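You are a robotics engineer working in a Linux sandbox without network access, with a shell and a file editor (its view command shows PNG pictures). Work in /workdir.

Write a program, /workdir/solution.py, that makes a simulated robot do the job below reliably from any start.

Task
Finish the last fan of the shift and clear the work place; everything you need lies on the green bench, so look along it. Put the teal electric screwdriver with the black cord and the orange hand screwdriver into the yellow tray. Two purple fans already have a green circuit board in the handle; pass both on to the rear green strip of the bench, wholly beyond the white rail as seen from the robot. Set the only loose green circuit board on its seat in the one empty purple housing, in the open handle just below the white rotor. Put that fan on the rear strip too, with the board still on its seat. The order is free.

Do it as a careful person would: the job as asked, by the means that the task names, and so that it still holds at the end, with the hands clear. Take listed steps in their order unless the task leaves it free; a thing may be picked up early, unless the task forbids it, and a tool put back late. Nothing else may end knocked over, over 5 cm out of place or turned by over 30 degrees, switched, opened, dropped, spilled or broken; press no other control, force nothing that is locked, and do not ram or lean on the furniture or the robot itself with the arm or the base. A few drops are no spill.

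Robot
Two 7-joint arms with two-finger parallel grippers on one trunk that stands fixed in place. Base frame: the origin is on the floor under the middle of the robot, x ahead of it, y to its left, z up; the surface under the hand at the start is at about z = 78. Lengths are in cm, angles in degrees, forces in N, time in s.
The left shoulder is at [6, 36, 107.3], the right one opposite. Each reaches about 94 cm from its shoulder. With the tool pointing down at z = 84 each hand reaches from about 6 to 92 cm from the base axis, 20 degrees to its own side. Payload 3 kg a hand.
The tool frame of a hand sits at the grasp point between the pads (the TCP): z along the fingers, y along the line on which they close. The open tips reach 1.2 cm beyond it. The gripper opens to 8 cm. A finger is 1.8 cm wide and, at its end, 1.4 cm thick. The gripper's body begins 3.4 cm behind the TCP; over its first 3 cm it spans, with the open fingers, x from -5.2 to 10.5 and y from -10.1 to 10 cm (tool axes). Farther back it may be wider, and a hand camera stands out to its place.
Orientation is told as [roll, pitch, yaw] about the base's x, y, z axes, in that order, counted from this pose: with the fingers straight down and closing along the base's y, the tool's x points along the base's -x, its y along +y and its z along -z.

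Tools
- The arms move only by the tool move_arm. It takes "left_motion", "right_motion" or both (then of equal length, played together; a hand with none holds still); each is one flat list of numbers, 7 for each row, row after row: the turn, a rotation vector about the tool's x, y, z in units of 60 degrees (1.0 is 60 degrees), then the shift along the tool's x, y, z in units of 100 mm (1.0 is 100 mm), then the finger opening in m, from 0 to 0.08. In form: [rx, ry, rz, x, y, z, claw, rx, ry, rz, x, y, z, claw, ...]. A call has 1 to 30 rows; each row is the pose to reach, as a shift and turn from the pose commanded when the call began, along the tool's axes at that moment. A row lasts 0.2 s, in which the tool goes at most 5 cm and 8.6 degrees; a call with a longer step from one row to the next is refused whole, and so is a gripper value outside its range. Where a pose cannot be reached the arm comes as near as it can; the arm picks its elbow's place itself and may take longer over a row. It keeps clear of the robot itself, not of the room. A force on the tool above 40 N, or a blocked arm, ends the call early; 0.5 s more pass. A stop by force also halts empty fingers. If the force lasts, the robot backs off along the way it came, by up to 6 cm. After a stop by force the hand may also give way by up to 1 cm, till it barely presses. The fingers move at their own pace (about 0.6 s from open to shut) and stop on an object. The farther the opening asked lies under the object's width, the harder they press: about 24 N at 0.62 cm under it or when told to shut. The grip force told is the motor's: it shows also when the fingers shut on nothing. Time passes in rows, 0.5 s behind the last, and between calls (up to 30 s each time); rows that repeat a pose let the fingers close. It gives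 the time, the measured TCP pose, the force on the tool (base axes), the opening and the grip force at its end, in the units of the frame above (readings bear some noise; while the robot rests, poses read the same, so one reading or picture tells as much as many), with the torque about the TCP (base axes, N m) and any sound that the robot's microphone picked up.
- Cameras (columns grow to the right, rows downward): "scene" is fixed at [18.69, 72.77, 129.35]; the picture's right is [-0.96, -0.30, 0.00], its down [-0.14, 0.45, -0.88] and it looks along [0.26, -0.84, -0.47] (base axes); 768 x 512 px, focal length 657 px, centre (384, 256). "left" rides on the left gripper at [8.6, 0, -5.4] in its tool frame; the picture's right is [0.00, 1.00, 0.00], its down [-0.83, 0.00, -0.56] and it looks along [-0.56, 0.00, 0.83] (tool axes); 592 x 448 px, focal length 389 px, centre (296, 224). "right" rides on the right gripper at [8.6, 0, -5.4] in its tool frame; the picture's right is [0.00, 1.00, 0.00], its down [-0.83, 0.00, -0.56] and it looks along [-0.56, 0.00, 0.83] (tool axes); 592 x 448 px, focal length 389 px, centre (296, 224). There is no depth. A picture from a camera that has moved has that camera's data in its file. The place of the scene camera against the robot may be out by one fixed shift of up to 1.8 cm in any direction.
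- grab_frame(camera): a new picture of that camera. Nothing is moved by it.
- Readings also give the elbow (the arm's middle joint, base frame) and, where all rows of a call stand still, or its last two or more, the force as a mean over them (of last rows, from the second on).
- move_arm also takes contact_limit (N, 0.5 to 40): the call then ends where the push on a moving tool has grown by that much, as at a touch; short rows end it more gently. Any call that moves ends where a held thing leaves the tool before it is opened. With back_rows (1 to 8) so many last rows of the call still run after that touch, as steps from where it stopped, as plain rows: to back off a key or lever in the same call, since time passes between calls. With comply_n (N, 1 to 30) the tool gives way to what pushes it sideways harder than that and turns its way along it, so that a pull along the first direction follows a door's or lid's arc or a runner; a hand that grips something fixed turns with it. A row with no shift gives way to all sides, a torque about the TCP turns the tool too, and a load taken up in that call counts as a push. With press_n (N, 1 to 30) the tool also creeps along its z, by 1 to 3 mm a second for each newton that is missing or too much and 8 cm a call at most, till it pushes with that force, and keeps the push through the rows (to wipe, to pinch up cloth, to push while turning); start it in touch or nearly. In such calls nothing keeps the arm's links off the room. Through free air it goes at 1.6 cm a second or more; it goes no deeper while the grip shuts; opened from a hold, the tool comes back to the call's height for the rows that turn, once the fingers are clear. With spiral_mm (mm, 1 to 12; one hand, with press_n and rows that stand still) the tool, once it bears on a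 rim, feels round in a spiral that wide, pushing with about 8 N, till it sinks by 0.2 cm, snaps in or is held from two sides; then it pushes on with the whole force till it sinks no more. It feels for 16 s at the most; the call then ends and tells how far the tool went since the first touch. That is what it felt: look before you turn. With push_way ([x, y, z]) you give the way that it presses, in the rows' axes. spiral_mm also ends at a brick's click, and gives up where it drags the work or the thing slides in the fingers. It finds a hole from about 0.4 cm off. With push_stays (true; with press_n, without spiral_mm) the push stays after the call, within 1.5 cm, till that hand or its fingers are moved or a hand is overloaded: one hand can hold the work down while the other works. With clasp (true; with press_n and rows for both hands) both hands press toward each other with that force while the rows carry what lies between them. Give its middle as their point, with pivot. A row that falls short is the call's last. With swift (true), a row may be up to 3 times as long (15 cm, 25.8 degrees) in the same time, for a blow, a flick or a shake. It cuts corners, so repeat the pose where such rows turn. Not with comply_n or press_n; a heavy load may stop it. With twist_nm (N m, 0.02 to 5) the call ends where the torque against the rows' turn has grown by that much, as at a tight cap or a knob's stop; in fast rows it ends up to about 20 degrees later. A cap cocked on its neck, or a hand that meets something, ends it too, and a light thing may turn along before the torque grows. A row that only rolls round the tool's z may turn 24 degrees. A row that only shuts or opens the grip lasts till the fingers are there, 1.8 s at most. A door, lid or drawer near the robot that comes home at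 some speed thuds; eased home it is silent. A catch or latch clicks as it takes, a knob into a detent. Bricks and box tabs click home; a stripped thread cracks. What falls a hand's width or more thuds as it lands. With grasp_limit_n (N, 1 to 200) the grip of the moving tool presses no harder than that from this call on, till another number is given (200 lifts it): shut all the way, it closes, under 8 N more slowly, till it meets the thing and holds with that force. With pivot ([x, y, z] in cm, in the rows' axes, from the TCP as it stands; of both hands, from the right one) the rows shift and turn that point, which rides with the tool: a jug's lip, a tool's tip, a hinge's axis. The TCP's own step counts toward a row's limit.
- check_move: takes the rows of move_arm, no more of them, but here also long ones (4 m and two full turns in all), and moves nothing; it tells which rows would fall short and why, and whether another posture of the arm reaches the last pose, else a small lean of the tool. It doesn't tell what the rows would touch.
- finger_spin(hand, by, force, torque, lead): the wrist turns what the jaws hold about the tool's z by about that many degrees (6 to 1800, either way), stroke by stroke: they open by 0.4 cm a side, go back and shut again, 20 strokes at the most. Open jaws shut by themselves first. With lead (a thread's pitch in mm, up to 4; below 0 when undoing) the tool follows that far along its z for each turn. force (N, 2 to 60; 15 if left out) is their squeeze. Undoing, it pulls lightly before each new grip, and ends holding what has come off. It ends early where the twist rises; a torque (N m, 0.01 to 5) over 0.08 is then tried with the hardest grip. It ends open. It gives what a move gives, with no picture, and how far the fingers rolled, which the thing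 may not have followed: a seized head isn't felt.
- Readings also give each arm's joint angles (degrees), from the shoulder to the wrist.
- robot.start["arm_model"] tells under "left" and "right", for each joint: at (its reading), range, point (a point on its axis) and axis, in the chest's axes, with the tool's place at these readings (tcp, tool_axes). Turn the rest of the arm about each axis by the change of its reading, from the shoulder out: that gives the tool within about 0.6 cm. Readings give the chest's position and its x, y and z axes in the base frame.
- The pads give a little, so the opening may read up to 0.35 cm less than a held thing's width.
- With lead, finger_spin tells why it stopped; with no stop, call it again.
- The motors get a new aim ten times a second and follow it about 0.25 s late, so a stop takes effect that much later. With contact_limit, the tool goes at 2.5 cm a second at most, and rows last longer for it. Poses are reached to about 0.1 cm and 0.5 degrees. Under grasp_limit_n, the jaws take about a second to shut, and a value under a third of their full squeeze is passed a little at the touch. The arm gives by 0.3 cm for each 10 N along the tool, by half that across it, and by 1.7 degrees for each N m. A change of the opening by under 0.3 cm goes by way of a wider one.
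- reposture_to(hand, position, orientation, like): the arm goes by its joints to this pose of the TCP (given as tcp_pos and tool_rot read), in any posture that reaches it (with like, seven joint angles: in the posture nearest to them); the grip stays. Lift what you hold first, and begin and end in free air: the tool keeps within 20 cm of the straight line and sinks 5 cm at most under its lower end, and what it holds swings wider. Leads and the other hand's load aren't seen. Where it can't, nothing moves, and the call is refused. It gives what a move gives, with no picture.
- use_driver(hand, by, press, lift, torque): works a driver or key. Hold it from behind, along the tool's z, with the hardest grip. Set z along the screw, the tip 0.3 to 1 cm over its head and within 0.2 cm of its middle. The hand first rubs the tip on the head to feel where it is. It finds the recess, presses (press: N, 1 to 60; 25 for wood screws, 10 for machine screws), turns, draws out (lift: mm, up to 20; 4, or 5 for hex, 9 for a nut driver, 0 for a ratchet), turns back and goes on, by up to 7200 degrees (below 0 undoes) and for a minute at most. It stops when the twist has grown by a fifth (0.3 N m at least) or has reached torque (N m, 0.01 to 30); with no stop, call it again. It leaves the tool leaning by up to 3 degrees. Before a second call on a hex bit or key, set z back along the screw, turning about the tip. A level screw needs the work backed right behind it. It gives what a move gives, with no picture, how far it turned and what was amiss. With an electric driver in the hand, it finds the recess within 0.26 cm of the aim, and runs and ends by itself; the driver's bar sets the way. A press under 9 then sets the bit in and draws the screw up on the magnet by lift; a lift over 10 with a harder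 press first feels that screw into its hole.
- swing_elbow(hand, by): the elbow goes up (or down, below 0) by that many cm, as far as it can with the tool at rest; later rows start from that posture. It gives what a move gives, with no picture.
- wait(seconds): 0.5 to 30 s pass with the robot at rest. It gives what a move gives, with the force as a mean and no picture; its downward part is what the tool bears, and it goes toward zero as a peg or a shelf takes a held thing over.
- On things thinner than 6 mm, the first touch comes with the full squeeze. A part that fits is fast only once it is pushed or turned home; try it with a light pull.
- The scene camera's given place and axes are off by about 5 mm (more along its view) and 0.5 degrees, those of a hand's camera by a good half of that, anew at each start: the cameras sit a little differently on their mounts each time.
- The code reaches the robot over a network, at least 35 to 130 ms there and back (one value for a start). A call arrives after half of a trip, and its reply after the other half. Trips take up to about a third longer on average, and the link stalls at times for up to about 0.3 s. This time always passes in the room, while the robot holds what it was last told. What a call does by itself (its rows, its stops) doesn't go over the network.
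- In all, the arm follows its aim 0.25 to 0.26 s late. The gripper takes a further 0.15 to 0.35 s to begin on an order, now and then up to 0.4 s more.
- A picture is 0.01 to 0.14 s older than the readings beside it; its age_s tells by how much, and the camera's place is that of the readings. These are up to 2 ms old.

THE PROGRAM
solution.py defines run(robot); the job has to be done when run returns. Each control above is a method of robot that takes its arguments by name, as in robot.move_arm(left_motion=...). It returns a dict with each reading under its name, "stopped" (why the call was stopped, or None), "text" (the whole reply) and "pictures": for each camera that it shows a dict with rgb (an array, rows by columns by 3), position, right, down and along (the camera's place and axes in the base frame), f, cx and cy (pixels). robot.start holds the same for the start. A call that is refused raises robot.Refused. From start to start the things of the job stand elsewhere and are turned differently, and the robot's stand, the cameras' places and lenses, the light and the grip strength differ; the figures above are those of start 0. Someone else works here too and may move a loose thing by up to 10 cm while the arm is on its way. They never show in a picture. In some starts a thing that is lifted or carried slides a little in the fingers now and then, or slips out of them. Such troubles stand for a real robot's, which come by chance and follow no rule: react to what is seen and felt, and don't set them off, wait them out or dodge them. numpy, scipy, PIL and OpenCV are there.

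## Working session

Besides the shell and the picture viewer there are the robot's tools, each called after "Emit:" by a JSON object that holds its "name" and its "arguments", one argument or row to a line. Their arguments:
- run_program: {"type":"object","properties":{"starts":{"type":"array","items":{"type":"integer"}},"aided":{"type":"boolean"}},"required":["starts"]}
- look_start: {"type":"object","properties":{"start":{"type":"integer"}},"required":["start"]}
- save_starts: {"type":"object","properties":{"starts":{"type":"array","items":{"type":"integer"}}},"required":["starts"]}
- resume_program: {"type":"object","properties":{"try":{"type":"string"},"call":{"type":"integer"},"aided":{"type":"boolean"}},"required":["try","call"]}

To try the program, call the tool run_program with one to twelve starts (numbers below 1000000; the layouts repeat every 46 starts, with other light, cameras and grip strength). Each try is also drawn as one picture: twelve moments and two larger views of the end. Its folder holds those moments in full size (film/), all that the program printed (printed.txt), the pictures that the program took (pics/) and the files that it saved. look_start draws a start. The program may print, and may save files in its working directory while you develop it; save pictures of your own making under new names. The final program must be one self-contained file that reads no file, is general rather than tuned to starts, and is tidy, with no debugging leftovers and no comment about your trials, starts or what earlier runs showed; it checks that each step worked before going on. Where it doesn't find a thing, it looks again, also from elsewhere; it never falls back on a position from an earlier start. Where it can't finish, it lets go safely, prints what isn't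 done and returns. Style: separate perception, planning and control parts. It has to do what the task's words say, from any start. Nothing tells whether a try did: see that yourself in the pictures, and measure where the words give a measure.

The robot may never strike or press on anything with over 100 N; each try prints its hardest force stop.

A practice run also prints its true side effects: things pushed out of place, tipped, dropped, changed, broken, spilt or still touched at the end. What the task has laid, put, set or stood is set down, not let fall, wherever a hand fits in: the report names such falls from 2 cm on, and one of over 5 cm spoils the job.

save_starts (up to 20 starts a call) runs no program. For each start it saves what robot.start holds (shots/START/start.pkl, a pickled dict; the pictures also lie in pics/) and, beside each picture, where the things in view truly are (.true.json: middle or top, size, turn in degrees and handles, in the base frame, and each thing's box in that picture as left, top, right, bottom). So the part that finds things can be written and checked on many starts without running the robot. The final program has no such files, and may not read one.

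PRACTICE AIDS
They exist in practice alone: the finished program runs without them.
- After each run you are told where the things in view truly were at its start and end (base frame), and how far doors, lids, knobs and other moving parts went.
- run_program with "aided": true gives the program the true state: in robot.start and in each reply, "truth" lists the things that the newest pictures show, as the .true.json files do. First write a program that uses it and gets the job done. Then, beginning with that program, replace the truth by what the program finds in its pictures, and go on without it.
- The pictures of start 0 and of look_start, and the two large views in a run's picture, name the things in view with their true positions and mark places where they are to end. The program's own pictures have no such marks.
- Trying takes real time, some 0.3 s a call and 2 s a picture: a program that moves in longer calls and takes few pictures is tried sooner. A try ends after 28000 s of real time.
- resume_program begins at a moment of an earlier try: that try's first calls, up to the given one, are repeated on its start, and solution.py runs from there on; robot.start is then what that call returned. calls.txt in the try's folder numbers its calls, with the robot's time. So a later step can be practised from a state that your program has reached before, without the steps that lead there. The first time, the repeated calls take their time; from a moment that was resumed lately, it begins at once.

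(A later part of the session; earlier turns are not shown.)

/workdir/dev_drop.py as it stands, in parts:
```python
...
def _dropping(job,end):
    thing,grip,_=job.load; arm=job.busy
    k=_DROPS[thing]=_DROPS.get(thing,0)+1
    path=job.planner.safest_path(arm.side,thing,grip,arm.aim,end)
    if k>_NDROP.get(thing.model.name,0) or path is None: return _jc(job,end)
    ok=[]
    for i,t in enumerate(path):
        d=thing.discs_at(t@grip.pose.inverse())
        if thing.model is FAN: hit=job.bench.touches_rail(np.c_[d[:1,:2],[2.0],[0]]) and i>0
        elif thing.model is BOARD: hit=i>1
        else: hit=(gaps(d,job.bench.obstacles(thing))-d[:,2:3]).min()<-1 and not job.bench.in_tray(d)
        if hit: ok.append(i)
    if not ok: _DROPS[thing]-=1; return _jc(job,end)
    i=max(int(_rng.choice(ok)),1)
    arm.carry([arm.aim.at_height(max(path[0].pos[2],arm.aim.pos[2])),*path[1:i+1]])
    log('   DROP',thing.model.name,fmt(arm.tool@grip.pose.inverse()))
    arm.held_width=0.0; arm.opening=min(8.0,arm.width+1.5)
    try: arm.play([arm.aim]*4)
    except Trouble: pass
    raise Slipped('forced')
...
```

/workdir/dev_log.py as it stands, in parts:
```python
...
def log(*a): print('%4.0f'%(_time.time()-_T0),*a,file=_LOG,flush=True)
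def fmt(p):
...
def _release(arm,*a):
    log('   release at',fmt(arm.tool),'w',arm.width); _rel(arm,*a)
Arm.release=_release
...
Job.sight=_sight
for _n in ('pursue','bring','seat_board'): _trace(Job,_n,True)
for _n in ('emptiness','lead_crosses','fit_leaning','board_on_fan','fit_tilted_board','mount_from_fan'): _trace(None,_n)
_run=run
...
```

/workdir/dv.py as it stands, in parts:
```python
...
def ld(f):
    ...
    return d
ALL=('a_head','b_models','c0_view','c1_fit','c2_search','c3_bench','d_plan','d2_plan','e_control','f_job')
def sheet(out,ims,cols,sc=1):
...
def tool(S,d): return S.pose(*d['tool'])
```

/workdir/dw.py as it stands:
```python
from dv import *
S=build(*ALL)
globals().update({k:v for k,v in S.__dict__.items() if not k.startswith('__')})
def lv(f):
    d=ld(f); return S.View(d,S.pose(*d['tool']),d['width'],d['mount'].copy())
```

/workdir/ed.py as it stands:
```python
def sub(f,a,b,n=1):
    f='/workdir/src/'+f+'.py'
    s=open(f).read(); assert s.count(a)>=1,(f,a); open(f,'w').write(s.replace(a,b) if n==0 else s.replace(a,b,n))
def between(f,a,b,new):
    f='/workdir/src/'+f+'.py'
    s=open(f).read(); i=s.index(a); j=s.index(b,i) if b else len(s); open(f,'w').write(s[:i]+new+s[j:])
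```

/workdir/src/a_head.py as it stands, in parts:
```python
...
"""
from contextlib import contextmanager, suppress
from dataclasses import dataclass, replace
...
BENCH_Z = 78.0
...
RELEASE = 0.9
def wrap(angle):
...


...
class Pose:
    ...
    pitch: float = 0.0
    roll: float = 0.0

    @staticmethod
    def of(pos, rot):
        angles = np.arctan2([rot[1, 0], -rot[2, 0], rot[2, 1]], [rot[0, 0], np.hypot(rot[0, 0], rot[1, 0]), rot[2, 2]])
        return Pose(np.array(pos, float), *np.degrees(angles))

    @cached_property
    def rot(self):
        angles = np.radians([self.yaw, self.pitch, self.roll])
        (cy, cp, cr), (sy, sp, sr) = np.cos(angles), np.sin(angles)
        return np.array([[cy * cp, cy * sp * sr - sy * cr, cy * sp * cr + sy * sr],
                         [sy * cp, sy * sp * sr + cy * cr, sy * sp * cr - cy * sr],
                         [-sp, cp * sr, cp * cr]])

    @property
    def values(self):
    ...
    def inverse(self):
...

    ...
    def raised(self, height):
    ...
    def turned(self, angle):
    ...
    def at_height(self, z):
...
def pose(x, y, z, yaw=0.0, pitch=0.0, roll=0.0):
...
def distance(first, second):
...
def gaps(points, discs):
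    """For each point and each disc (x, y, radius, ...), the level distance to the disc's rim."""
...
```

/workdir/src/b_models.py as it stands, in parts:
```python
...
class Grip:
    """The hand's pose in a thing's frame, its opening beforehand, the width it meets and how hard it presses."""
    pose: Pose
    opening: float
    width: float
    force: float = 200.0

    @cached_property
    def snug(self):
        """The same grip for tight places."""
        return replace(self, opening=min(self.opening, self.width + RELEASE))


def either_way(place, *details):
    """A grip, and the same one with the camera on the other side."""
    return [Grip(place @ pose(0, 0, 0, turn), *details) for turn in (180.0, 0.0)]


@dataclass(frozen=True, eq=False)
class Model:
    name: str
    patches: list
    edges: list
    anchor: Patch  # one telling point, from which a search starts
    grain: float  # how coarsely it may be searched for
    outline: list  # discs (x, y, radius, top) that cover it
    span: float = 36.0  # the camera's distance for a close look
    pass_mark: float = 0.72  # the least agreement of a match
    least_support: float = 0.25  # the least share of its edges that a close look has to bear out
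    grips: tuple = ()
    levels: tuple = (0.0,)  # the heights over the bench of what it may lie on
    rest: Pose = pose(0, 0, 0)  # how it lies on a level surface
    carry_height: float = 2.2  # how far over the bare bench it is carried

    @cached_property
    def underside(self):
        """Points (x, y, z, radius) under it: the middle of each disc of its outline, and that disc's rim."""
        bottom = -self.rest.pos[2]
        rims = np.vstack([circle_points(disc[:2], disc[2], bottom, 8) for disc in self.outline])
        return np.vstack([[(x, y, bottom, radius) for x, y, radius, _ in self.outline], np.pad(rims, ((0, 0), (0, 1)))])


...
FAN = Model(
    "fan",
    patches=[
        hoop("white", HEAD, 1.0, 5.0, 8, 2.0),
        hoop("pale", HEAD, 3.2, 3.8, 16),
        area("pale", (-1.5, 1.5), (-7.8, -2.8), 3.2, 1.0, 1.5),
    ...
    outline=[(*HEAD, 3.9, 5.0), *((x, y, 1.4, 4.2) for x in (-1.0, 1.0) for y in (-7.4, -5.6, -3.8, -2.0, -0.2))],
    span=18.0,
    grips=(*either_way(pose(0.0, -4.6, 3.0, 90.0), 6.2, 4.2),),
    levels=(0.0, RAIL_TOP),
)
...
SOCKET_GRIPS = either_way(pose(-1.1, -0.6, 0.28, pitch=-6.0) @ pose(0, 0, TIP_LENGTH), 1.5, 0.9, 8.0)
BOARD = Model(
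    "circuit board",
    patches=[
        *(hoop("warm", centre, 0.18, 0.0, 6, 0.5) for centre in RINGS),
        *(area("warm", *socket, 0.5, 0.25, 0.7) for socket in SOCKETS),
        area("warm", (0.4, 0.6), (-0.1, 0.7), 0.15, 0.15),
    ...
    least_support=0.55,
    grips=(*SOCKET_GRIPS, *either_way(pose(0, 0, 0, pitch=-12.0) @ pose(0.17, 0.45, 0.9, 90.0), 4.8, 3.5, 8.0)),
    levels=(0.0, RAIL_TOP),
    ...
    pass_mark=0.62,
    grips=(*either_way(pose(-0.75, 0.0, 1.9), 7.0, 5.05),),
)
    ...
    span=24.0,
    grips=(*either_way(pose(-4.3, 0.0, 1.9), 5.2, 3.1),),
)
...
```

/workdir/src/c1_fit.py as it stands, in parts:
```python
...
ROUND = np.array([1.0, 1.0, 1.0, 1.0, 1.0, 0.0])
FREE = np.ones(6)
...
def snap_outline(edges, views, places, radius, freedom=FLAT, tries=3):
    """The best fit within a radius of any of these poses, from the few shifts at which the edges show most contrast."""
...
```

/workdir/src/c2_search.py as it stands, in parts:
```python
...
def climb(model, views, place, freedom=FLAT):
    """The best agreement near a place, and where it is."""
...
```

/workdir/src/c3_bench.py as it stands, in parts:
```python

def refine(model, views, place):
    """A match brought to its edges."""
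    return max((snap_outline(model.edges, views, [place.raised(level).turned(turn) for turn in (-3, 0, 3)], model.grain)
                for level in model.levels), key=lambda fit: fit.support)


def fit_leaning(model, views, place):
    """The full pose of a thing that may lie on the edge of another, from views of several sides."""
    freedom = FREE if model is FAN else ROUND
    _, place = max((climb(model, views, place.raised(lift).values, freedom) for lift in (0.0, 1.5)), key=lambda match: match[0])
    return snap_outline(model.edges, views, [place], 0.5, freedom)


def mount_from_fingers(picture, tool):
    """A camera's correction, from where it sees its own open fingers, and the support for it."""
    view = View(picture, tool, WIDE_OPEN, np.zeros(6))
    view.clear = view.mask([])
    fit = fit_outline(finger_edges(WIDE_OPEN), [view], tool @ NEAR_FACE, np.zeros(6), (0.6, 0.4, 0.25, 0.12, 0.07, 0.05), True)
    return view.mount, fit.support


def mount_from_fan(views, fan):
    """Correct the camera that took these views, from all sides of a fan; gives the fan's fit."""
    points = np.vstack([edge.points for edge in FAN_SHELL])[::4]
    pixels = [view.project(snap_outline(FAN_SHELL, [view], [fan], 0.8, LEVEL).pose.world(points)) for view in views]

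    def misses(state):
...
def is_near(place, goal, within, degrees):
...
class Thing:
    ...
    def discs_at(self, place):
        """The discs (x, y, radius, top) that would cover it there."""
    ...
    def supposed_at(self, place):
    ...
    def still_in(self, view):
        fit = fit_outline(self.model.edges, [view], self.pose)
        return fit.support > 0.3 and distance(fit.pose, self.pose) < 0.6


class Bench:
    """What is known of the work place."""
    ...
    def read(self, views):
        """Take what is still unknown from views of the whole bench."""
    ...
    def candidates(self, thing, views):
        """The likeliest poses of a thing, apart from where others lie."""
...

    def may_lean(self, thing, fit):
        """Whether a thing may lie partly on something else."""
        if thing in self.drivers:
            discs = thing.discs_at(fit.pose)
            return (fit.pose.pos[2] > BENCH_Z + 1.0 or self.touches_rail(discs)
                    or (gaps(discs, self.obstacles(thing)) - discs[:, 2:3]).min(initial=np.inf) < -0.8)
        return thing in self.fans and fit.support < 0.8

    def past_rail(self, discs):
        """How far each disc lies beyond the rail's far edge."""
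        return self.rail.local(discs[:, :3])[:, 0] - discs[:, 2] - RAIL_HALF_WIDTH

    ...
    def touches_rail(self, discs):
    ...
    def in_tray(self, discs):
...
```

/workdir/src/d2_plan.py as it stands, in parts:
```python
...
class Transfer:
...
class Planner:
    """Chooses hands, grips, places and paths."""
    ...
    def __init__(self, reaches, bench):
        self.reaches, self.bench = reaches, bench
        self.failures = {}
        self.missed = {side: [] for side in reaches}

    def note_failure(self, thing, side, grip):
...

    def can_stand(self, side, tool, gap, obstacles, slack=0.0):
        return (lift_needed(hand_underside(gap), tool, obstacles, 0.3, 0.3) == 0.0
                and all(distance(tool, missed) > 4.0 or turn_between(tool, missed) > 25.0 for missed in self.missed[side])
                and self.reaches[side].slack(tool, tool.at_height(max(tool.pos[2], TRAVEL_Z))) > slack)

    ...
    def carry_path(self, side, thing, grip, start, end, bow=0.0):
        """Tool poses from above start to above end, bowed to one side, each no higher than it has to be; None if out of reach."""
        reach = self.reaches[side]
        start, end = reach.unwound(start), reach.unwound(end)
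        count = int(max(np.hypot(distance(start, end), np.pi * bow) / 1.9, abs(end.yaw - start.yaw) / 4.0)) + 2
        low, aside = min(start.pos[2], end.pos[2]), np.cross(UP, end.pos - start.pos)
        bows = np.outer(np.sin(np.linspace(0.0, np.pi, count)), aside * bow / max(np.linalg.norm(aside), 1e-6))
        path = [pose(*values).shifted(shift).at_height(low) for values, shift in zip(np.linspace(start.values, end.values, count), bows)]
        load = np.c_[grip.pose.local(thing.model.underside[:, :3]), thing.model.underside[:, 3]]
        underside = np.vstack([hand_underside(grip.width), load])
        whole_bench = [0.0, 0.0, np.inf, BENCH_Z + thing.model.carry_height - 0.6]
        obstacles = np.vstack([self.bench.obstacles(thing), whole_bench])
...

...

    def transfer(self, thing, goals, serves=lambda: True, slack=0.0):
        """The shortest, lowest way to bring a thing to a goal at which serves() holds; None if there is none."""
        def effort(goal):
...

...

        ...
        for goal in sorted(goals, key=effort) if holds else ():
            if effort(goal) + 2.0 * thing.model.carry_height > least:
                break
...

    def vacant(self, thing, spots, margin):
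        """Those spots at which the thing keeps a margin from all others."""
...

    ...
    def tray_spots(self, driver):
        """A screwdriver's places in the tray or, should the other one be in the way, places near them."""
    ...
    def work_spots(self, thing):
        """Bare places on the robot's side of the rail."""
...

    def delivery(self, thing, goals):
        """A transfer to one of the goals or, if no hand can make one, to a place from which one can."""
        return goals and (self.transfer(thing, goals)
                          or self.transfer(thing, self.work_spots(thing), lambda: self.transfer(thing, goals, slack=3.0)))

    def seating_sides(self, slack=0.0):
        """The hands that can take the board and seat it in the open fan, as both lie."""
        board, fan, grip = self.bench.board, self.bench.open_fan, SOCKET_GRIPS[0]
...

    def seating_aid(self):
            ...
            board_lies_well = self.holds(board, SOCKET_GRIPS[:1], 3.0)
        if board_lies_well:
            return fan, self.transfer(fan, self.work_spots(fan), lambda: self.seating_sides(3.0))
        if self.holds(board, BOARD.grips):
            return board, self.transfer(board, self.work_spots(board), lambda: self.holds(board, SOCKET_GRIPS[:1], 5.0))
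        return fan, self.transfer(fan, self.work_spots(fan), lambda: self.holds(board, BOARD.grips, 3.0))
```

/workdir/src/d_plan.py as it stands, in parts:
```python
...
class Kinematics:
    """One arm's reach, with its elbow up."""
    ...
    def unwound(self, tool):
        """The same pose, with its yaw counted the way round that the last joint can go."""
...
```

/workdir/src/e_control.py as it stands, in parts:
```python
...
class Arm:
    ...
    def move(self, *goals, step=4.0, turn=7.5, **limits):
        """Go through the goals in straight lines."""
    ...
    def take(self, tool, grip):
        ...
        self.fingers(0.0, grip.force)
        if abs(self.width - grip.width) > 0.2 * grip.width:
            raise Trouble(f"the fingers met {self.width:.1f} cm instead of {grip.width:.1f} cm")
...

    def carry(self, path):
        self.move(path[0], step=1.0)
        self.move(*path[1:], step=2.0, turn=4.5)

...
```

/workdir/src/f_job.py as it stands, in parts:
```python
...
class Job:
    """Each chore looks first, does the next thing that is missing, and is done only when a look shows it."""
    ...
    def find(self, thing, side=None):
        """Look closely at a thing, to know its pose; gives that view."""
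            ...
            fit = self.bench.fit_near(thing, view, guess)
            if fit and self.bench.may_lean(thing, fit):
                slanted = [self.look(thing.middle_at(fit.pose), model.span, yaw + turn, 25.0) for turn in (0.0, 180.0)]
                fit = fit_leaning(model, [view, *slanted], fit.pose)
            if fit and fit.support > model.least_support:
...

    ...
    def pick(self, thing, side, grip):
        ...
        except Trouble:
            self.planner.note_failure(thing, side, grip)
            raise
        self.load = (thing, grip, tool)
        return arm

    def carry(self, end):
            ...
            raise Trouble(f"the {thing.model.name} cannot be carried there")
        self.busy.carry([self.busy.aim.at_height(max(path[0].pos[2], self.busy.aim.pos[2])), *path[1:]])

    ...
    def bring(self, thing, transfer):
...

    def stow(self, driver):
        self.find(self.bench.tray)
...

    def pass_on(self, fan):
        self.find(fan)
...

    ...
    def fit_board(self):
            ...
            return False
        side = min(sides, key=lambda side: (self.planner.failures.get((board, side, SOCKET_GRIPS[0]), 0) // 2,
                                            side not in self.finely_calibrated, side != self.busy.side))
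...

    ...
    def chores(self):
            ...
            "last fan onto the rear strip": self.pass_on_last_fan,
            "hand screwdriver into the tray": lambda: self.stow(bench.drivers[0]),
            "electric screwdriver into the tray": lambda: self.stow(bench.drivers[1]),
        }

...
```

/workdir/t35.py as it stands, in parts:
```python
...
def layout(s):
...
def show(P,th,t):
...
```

```bash
cd /workdir && python - <<'E'
from ed import *
between('c3_bench',"def refine","def mount_from_fingers",'''def refine(model, views, place):
    """A match brought to its edges."""
    fit = max((snap_outline(model.edges, views, [place.raised(level).turned(turn) for turn in (-3, 0, 3)], model.grain)
               for level in model.levels), key=lambda fit: fit.support)
    for start in (place, fit.pose.at_height(BENCH_Z)):
        if model is FAN and fit.support < 0.8:
            leaning = fit_leaning_fan(views, start)
            fit = leaning if leaning.support > fit.support + 0.1 else fit
    return fit


def fit_leaning_fan(views, place):
    """The full pose of a fan that may stand half on the rail."""
    pivot = pose(0.0, -1.0, 3.6)
    places = [(place @ pivot).raised(lift) @ pose(0, 0, 0, *angles) @ pivot.inverse()
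              for lift in (0.0, 0.7, 1.4) for angles in product((-2.5, 0.0, 2.5), (-7, 0, 7), range(-12, 13, 3))]
    return snap_outline(FAN.edges, views, places, 1.3, FREE, tries=8)


def fit_leaning_driver(model, views, place):
    """The full pose of a screwdriver that may lie on the edge of something, from views of both sides."""
    _, place = max((climb(model, views, place.raised(lift).values, ROUND) for lift in (0.0, 1.5, 3.0)), key=lambda match: match[0])
    return snap_outline(model.edges, views, [place], 0.5, ROUND)


''')
between('c3_bench',"    def may_lean","    def past_rail",'''    def may_lean(self, thing, place):
        """Whether a thing that seems to be at this place may lie partly on something else."""
        discs = thing.discs_at(place)
        return (place.pos[2] > BENCH_Z + 1.0 or self.touches_rail(discs)
                or (gaps(discs, self.obstacles(thing)) - discs[:, 2:3]).min(initial=np.inf) < -0.8)

''')
sub('c3_bench',"return fit.support > 0.3 and distance(fit.pose, self.pose) < 0.6","return fit.support > 0.7 * self.model.least_support and distance(fit.pose, self.pose) < 0.6")
sub('f_job',"if fit and self.bench.may_lean(thing, fit):","if fit and thing in self.bench.drivers and self.bench.may_lean(thing, fit.pose):")
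sub('f_job',"fit = fit_leaning(model,","fit = fit_leaning_driver(model,")
sub('b_models',"    span=18.0,\n","    span=18.0,\n    least_support=0.4,\n")
# grips
between('b_models',"    @cached_property\n    def snug","\n\ndef either_way","")
sub('b_models',"    force: float = 200.0\n\n\n\n","    force: float = 200.0\n\n\n")
sub('b_models','''    return [Grip(place @ pose(0, 0, 0, turn), *details) for turn in (180.0, 0.0)]
''','''    return [Grip(place @ pose(0, 0, 0, turn), *details) for turn in (180.0, 0.0)]


def snug(places, width):
    """Grips for tight places."""
    return [grip for place in places for grip in either_way(place, width + RELEASE, width)]
''')
sub('b_models',"    grips: tuple = ()\n","    grips: tuple = ()  # lists of grips, the best first\n")
sub('b_models',"grips=(*either_way(pose(0.0, -4.6, 3.0, 90.0), 6.2, 4.2),),","grips=(either_way(pose(0.0, -4.6, 3.0, 90.0), 6.2, 4.2), snug([pose(0.0, y, 3.0, 90.0) for y in (-4.6, -6.3)], 4.2)),")
sub('b_models',"grips=(*SOCKET_GRIPS, *either_way(pose(0, 0, 0, pitch=-12.0) @ pose(0.17, 0.45, 0.9, 90.0), 4.8, 3.5, 8.0)),","grips=(SOCKET_GRIPS + either_way(pose(0, 0, 0, pitch=-12.0) @ pose(0.17, 0.45, 0.9, 90.0), 4.8, 3.5, 8.0),),")
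sub('b_models',"grips=(*either_way(pose(-0.75, 0.0, 1.9), 7.0, 5.05),),",'''grips=(either_way(pose(-0.75, 0.0, 1.9), 7.0, 5.05),
           snug([pose(-0.75, 0.0, z, pitch=pitch) for z in (1.9, 2.5) for pitch in (0.0, 12.0, -12.0)], 5.05),
           snug([pose(7.3, -0.45, z) for z in (1.9, 2.5)], 3.6) + snug([pose(-4.9, 0.0, z) for z in (1.9, 2.5)], 5.05)),''')
sub('b_models',"grips=(*either_way(pose(-4.3, 0.0, 1.9), 5.2, 3.1),),",'''grips=(either_way(pose(-4.3, 0.0, 1.9), 5.2, 3.1),
           snug([pose(-4.3, 0.0, z, pitch=pitch) for z in (1.9, 2.3) for pitch in (0.0, 12.0, -12.0)], 3.1),
           snug([pose(x, 0.0, z) for x in (-1.5, -7.0) for z in (1.9, 2.3)], 3.0)),''')
sub('e_control',"> 0.2 * grip.width","> 0.28 * grip.width")
between('d2_plan',"    def transfer(","    def vacant",'''    def transfer(self, thing, grips, goals, serves=lambda: True, slack=0.0):
        """The shortest, lowest way to bring a thing to a goal at which serves() holds; None if there is none."""
        def effort(goal):
            return 0.1 * distance(start, goal) + 0.02 * abs(wrap(goal.yaw - start.yaw))

        def is_useful(goal):
            with thing.supposed_at(goal):
                return serves()

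        start, obstacles = thing.pose, self.bench.obstacles(thing)
        holds = [(side, grip) for side, grip in self.holds(thing, grips, slack) if self.failures[thing, side, grip] < 2]
        best, least = None, np.inf
        for goal in sorted(goals, key=effort) if holds else ():
            if effort(goal) + 2.0 * thing.model.carry_height > least:
                break
            fitting = [(side, grip) for side, grip in holds if self.can_stand(side, goal @ grip.pose, grip.opening, obstacles, slack)]
            for side, grip in fitting if fitting and is_useful(goal) else ():
                path = self.carry_path(side, thing, grip, start @ grip.pose, goal @ grip.pose)
                if path:
                    lift = np.array([tool.pos[2] for tool in path]) - (goal @ grip.pose).pos[2]
                    cost = (effort(goal) + lift.max() + lift.mean() + 0.02 * abs(path[-1].yaw - path[0].yaw)
                            + grip.pose.pos[2] + 5.0 * self.failures[thing, side, grip])
                    if cost < least:
                        best, least = Transfer(side, grip, goal), cost
        return best

    def relocation(self, thing, serves=lambda: True):
        """A transfer to a bare place at which serves() holds."""
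        spots = self.work_spots(thing)
        return next(filter(None, (self.transfer(thing, grips, spots, serves) for grips in thing.model.grips)), None)

''')
sub('d2_plan',"if effort(goal) + 2.0 * thing.model.carry_height > least:","if effort(goal) + 2.0 * thing.model.carry_height + grips[0].pose.pos[2] > least:")
between('d2_plan',"    def delivery(","    def seating_sides",'''    def delivery(self, thing, goals):
        """A transfer to one of the goals or, if no good grip allows one, to a place from which one can be made."""
        best, *others = thing.model.grips
        return goals and (self.transfer(thing, best, goals) or self.transfer(thing, others[0], goals)
                          or self.relocation(thing, lambda: self.transfer(thing, best, goals, slack=3.0)))

''')
between('d2_plan',"        if board_lies_well:",None,'''        if board_lies_well:
            return fan, self.relocation(fan, lambda: self.seating_sides(3.0))
        if self.holds(board, BOARD.grips[0]):
            return board, self.relocation(board, lambda: self.holds(board, SOCKET_GRIPS[:1], 5.0))
        return fan, self.relocation(fan, lambda: self.holds(board, BOARD.grips[0], 3.0))
''')
between('d2_plan',"        self.failures = {}","    def can_stand",'''        self.failures = Counter()
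        self.missed = {side: [] for side in reaches}

    def forget_failures(self, thing):
        self.failures = Counter({key: count for key, count in self.failures.items() if key[0] is not thing})

''')
sub('a_head',"from contextlib","from collections import Counter\nfrom contextlib")
sub('f_job',"self.planner.note_failure(thing, side, grip)","self.planner.failures[thing, side, grip] += 1")
sub('f_job',"self.planner.failures.get((board, side, SOCKET_GRIPS[0]), 0) // 2","self.planner.failures[board, side, SOCKET_GRIPS[0]] // 2")
sub('f_job',"        self.load = (thing, grip, tool)\n","        self.load = (thing, grip, tool)\n        self.planner.forget_failures(thing)\n")
# level at once
sub('d2_plan',"        start, end = reach.unwound(start), reach.unwound(end)\n","        start, end = reach.unwound(replace(start, pitch=end.pitch, roll=end.roll)), reach.unwound(end)\n")
sub('f_job',"self.busy.carry([self.busy.aim.at_height(max(path[0].pos[2], self.busy.aim.pos[2])), *path[1:]])","self.busy.carry([path[0].at_height(max(path[0].pos[2], self.busy.aim.pos[2])), *path[1:]])")
sub('e_control',"self.move(path[0], step=1.0)","self.move(path[0], step=1.0, turn=4.5)")
between('f_job',"    def stow(","    def pass_on(",'''    def stow(self, driver, other):
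        """A screwdriver is stowed when it lies wholly in the tray, and leaves room there for the other."""
        bench, planner = self.bench, self.planner
        view = self.find(bench.tray)
        self.find(driver)
        for place in bench.candidates(other, [view])[:1]:
            if other.pose is None or not is_near(place, other.pose, 1.5, 10.0):
                other.pose = place
        if bench.in_tray(driver.discs) and (other.pose is None or bench.in_tray(other.discs) or planner.tray_spots(other)):
            return True
        self.bring(driver, planner.delivery(driver, planner.tray_spots(driver))
                   or (bench.may_lean(driver, driver.pose) and planner.relocation(driver)))
        return False

''')
sub('f_job',"self.stow(bench.drivers[0])","self.stow(*bench.drivers)")
sub('f_job',"self.stow(bench.drivers[1])","self.stow(*bench.drivers[::-1])")
s=open('dev_log.py').read()
s=s.replace("'fit_leaning'","'fit_leaning_driver','fit_leaning_fan'")
s=s.replace("for _n in ('pursue'",'''_br=Job.bring
def _bring(job,th,t):
    b=job.bench; _pk.dump(dict(poses=[None if t.pose is None else t.pose.values for t in (*b.large,b.board)],rail=b.rail.values,top=b.top,free=b.free_space,open=b.fans.index(b.open_fan),start={k:v for k,v in job.busy.robot.start.items() if k in ('arm_model','chest position','chest axes')}),open('b%d.pkl'%_N[0],'wb'))
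    return _br(job,th,t)
Job.bring=_bring
for _n in ('pursue\'''')
s=s.replace("log('   release at',fmt(arm.tool),'w',arm.width)","log('   release at',fmt(arm.tool),'w',arm.width,'F',arm.force.__round__(1))")
open('dev_log.py','w').write(s)
s=open('dev_drop.py').read().replace("arm.aim.at_height(max(path","path[0].at_height(max(path")
open('dev_drop.py','w').write(s)
E
cat >> dw.py <<'E'
def lb(f):
    d=ld(f); B=Bench()
    for t,v in zip((*B.large,B.board),d['poses']): t.pose=None if v is None else pose(*v)
    B.rail=pose(*d['rail']); B.top=d['top']; B.free_space=d['free']; B.open_fan=B.fans[d['open']]
    return B,Planner({k:Kinematics(d['start'],k) for k in ('right','left')},B)
E
cat > t48.py <<'E'
from t35 import *
def case(s,**kw):
    B,P=layout(s)
    for f in B.fans: f.pose=None
    B.board.pose=None
    for k,v in kw.items(): B.drivers['he'.index(k)].pose=pose(*v)
    d=B.drivers['he'.index(list(kw)[-1])]; t0=time.time()
    t=P.delivery(d,P.tray_spots(d)); print(s,len(P.tray_spots(d)),[len(P.holds(d,g)) for g in d.model.grips],t and np.round(t.grip.pose.values,1),show(P,d,t or P.relocation(d)),'%.0fs'%(time.time()-t0))
case(2,h=(51.0,-26.7,79.92,90.9,-13.9,0)); case(2,h=(51.0,-26.7,80.9,90.9,-17,0))
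case(11,e=(31.12,-23.97,78.32,103.5,3.6,0))
case(0,h=(52.59,-31.51,78,3.3,0,0),e=(47.96,-33.09,81.45,39.6,-3.5,0))
case(7,h=(57.11,-27.7,78,2.2,0,0),e=(50.77,-31.63,78,32.2,0,0))
E
python t48.py; python t35.py 0 2 6 12
```

```text
2 2 [0, 6, 2] [-4.3  0.   1.9  0.  12.   0. ]  r(49,-44,95)h4.6t5 1s
2 2 [2, 12, 8] [ -4.3   0.    1.9 180.   -0.    0. ]  r(49,-44,95)h4.6t5 1s
11 4 [0, 0, 0] None  NONE 0s
0 2 [0, 4, 4] [-0.8  0.   2.5  0.  -0.   0. ]  r(49,-42,25)h4.6t15 0s
7 2 [0, 0, 2] [-4.9  0.   1.9  0.  -0.   0. ]  r(51,4,32)h4.6t0 18s
 0 | f l(82,28,-90)h2.2t6 | f l(82,16,-90)h2.2t3 | b l | f r(79,-8,30)h2.2t26 | h r(48,-34,14)h4.6t90 | e l(30,-8,97)h2.2t0 r(49,-42,25)h4.6t73 5s
 2 | f l(87,28,-90)h2.2t6 | f l(87,16,-90)h2.2t3 | b l | f l(82,46,180)h2.2t48 | h r(49,-44,95)h4.6t6 | e l(35,-11,97)h2.2t0 r(56,-44,106)h4.6t9 15s
 6 | f l(82,28,-90)h2.2t6 | f l(82,16,-90)h2.2t3 | b f: r(38,4,-170)h2.2t0 r | f l(77,2,180)h2.2t10 | h l(41,30,-88)h2.2t0[38/19>40/18 0.4s] r(48,-34,14)h4.6t102 | e l(30,-8,97)h2.2t0 r(49,-42,25)h4.6t72 5s
12 | f l(77,32,-90)h2.2t6 | f l(77,20,-90)h2.2t3 | b r | f r(77,8,-90)h2.2t2 | h[35/21>48/14 0.4s] r(48,-43,-168)h4.6t64 | e l(25,-3,97)h2.2t0 r(43,-36,23)h4.6t74 4s
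```

```bash
cd /workdir; ls; wc -l src/*; cat mk.sh
```

```text
body.py
cal.pkl
cal0r.npy
cal2.pkl
cal3.pkl
crop.py
dev_collect.py
dev_drop.py
dev_exp1.py
dev_lib.py
dev_log.py
dev_seat.py
dev_way.py
dev_x.py
dv.py
dw.py
ed.py
geo.py
k1.py
leads.pkl
lg.sh
lib0.py
mk.sh
mont.py
o1.txt
o2.txt
pics
runs
sg.py
sh.py
shots
solution.py
src
src_old
src_v23
src_v25
start0
summ.py
t1.py
t10.py
t11.py
t12.py
t13.py
t14.py
t15.py
t16.py
t17.py
t18.py
t19.py
t2.py
t20.py
t21.py
t22.py
t23.py
t24.py
t25.py
t26.py
t27.py
t28.py
t29.py
t3.py
t30.py
t31.py
t32.py
t33.py
t34.py
t35.py
t36.py
t37.py
t38.py
t39.py
t4.py
t40.py
t41.py
t42.py
t43.py
t44.py
t45.py
t46.py
t47.py
t48.py
t5.py
t6.py
t7.py
t8.py
t9.py
v
  115 src/a_head.py
  331 src/b_models.py
   93 src/c0_view.py
   88 src/c1_fit.py
   64 src/c2_search.py
  227 src/c3_bench.py
  186 src/d2_plan.py
  104 src/d_plan.py
  156 src/e_control.py
  372 src/f_job.py
 1736 total
#!/bin/bash
cat src/a_head.py src/b_models.py src/c0_view.py src/c1_fit.py src/c2_search.py src/c3_bench.py src/d_plan.py src/d2_plan.py src/e_control.py src/f_job.py "$@" > solution.py
python -c "import ast;ast.parse(open('solution.py').read())"
```

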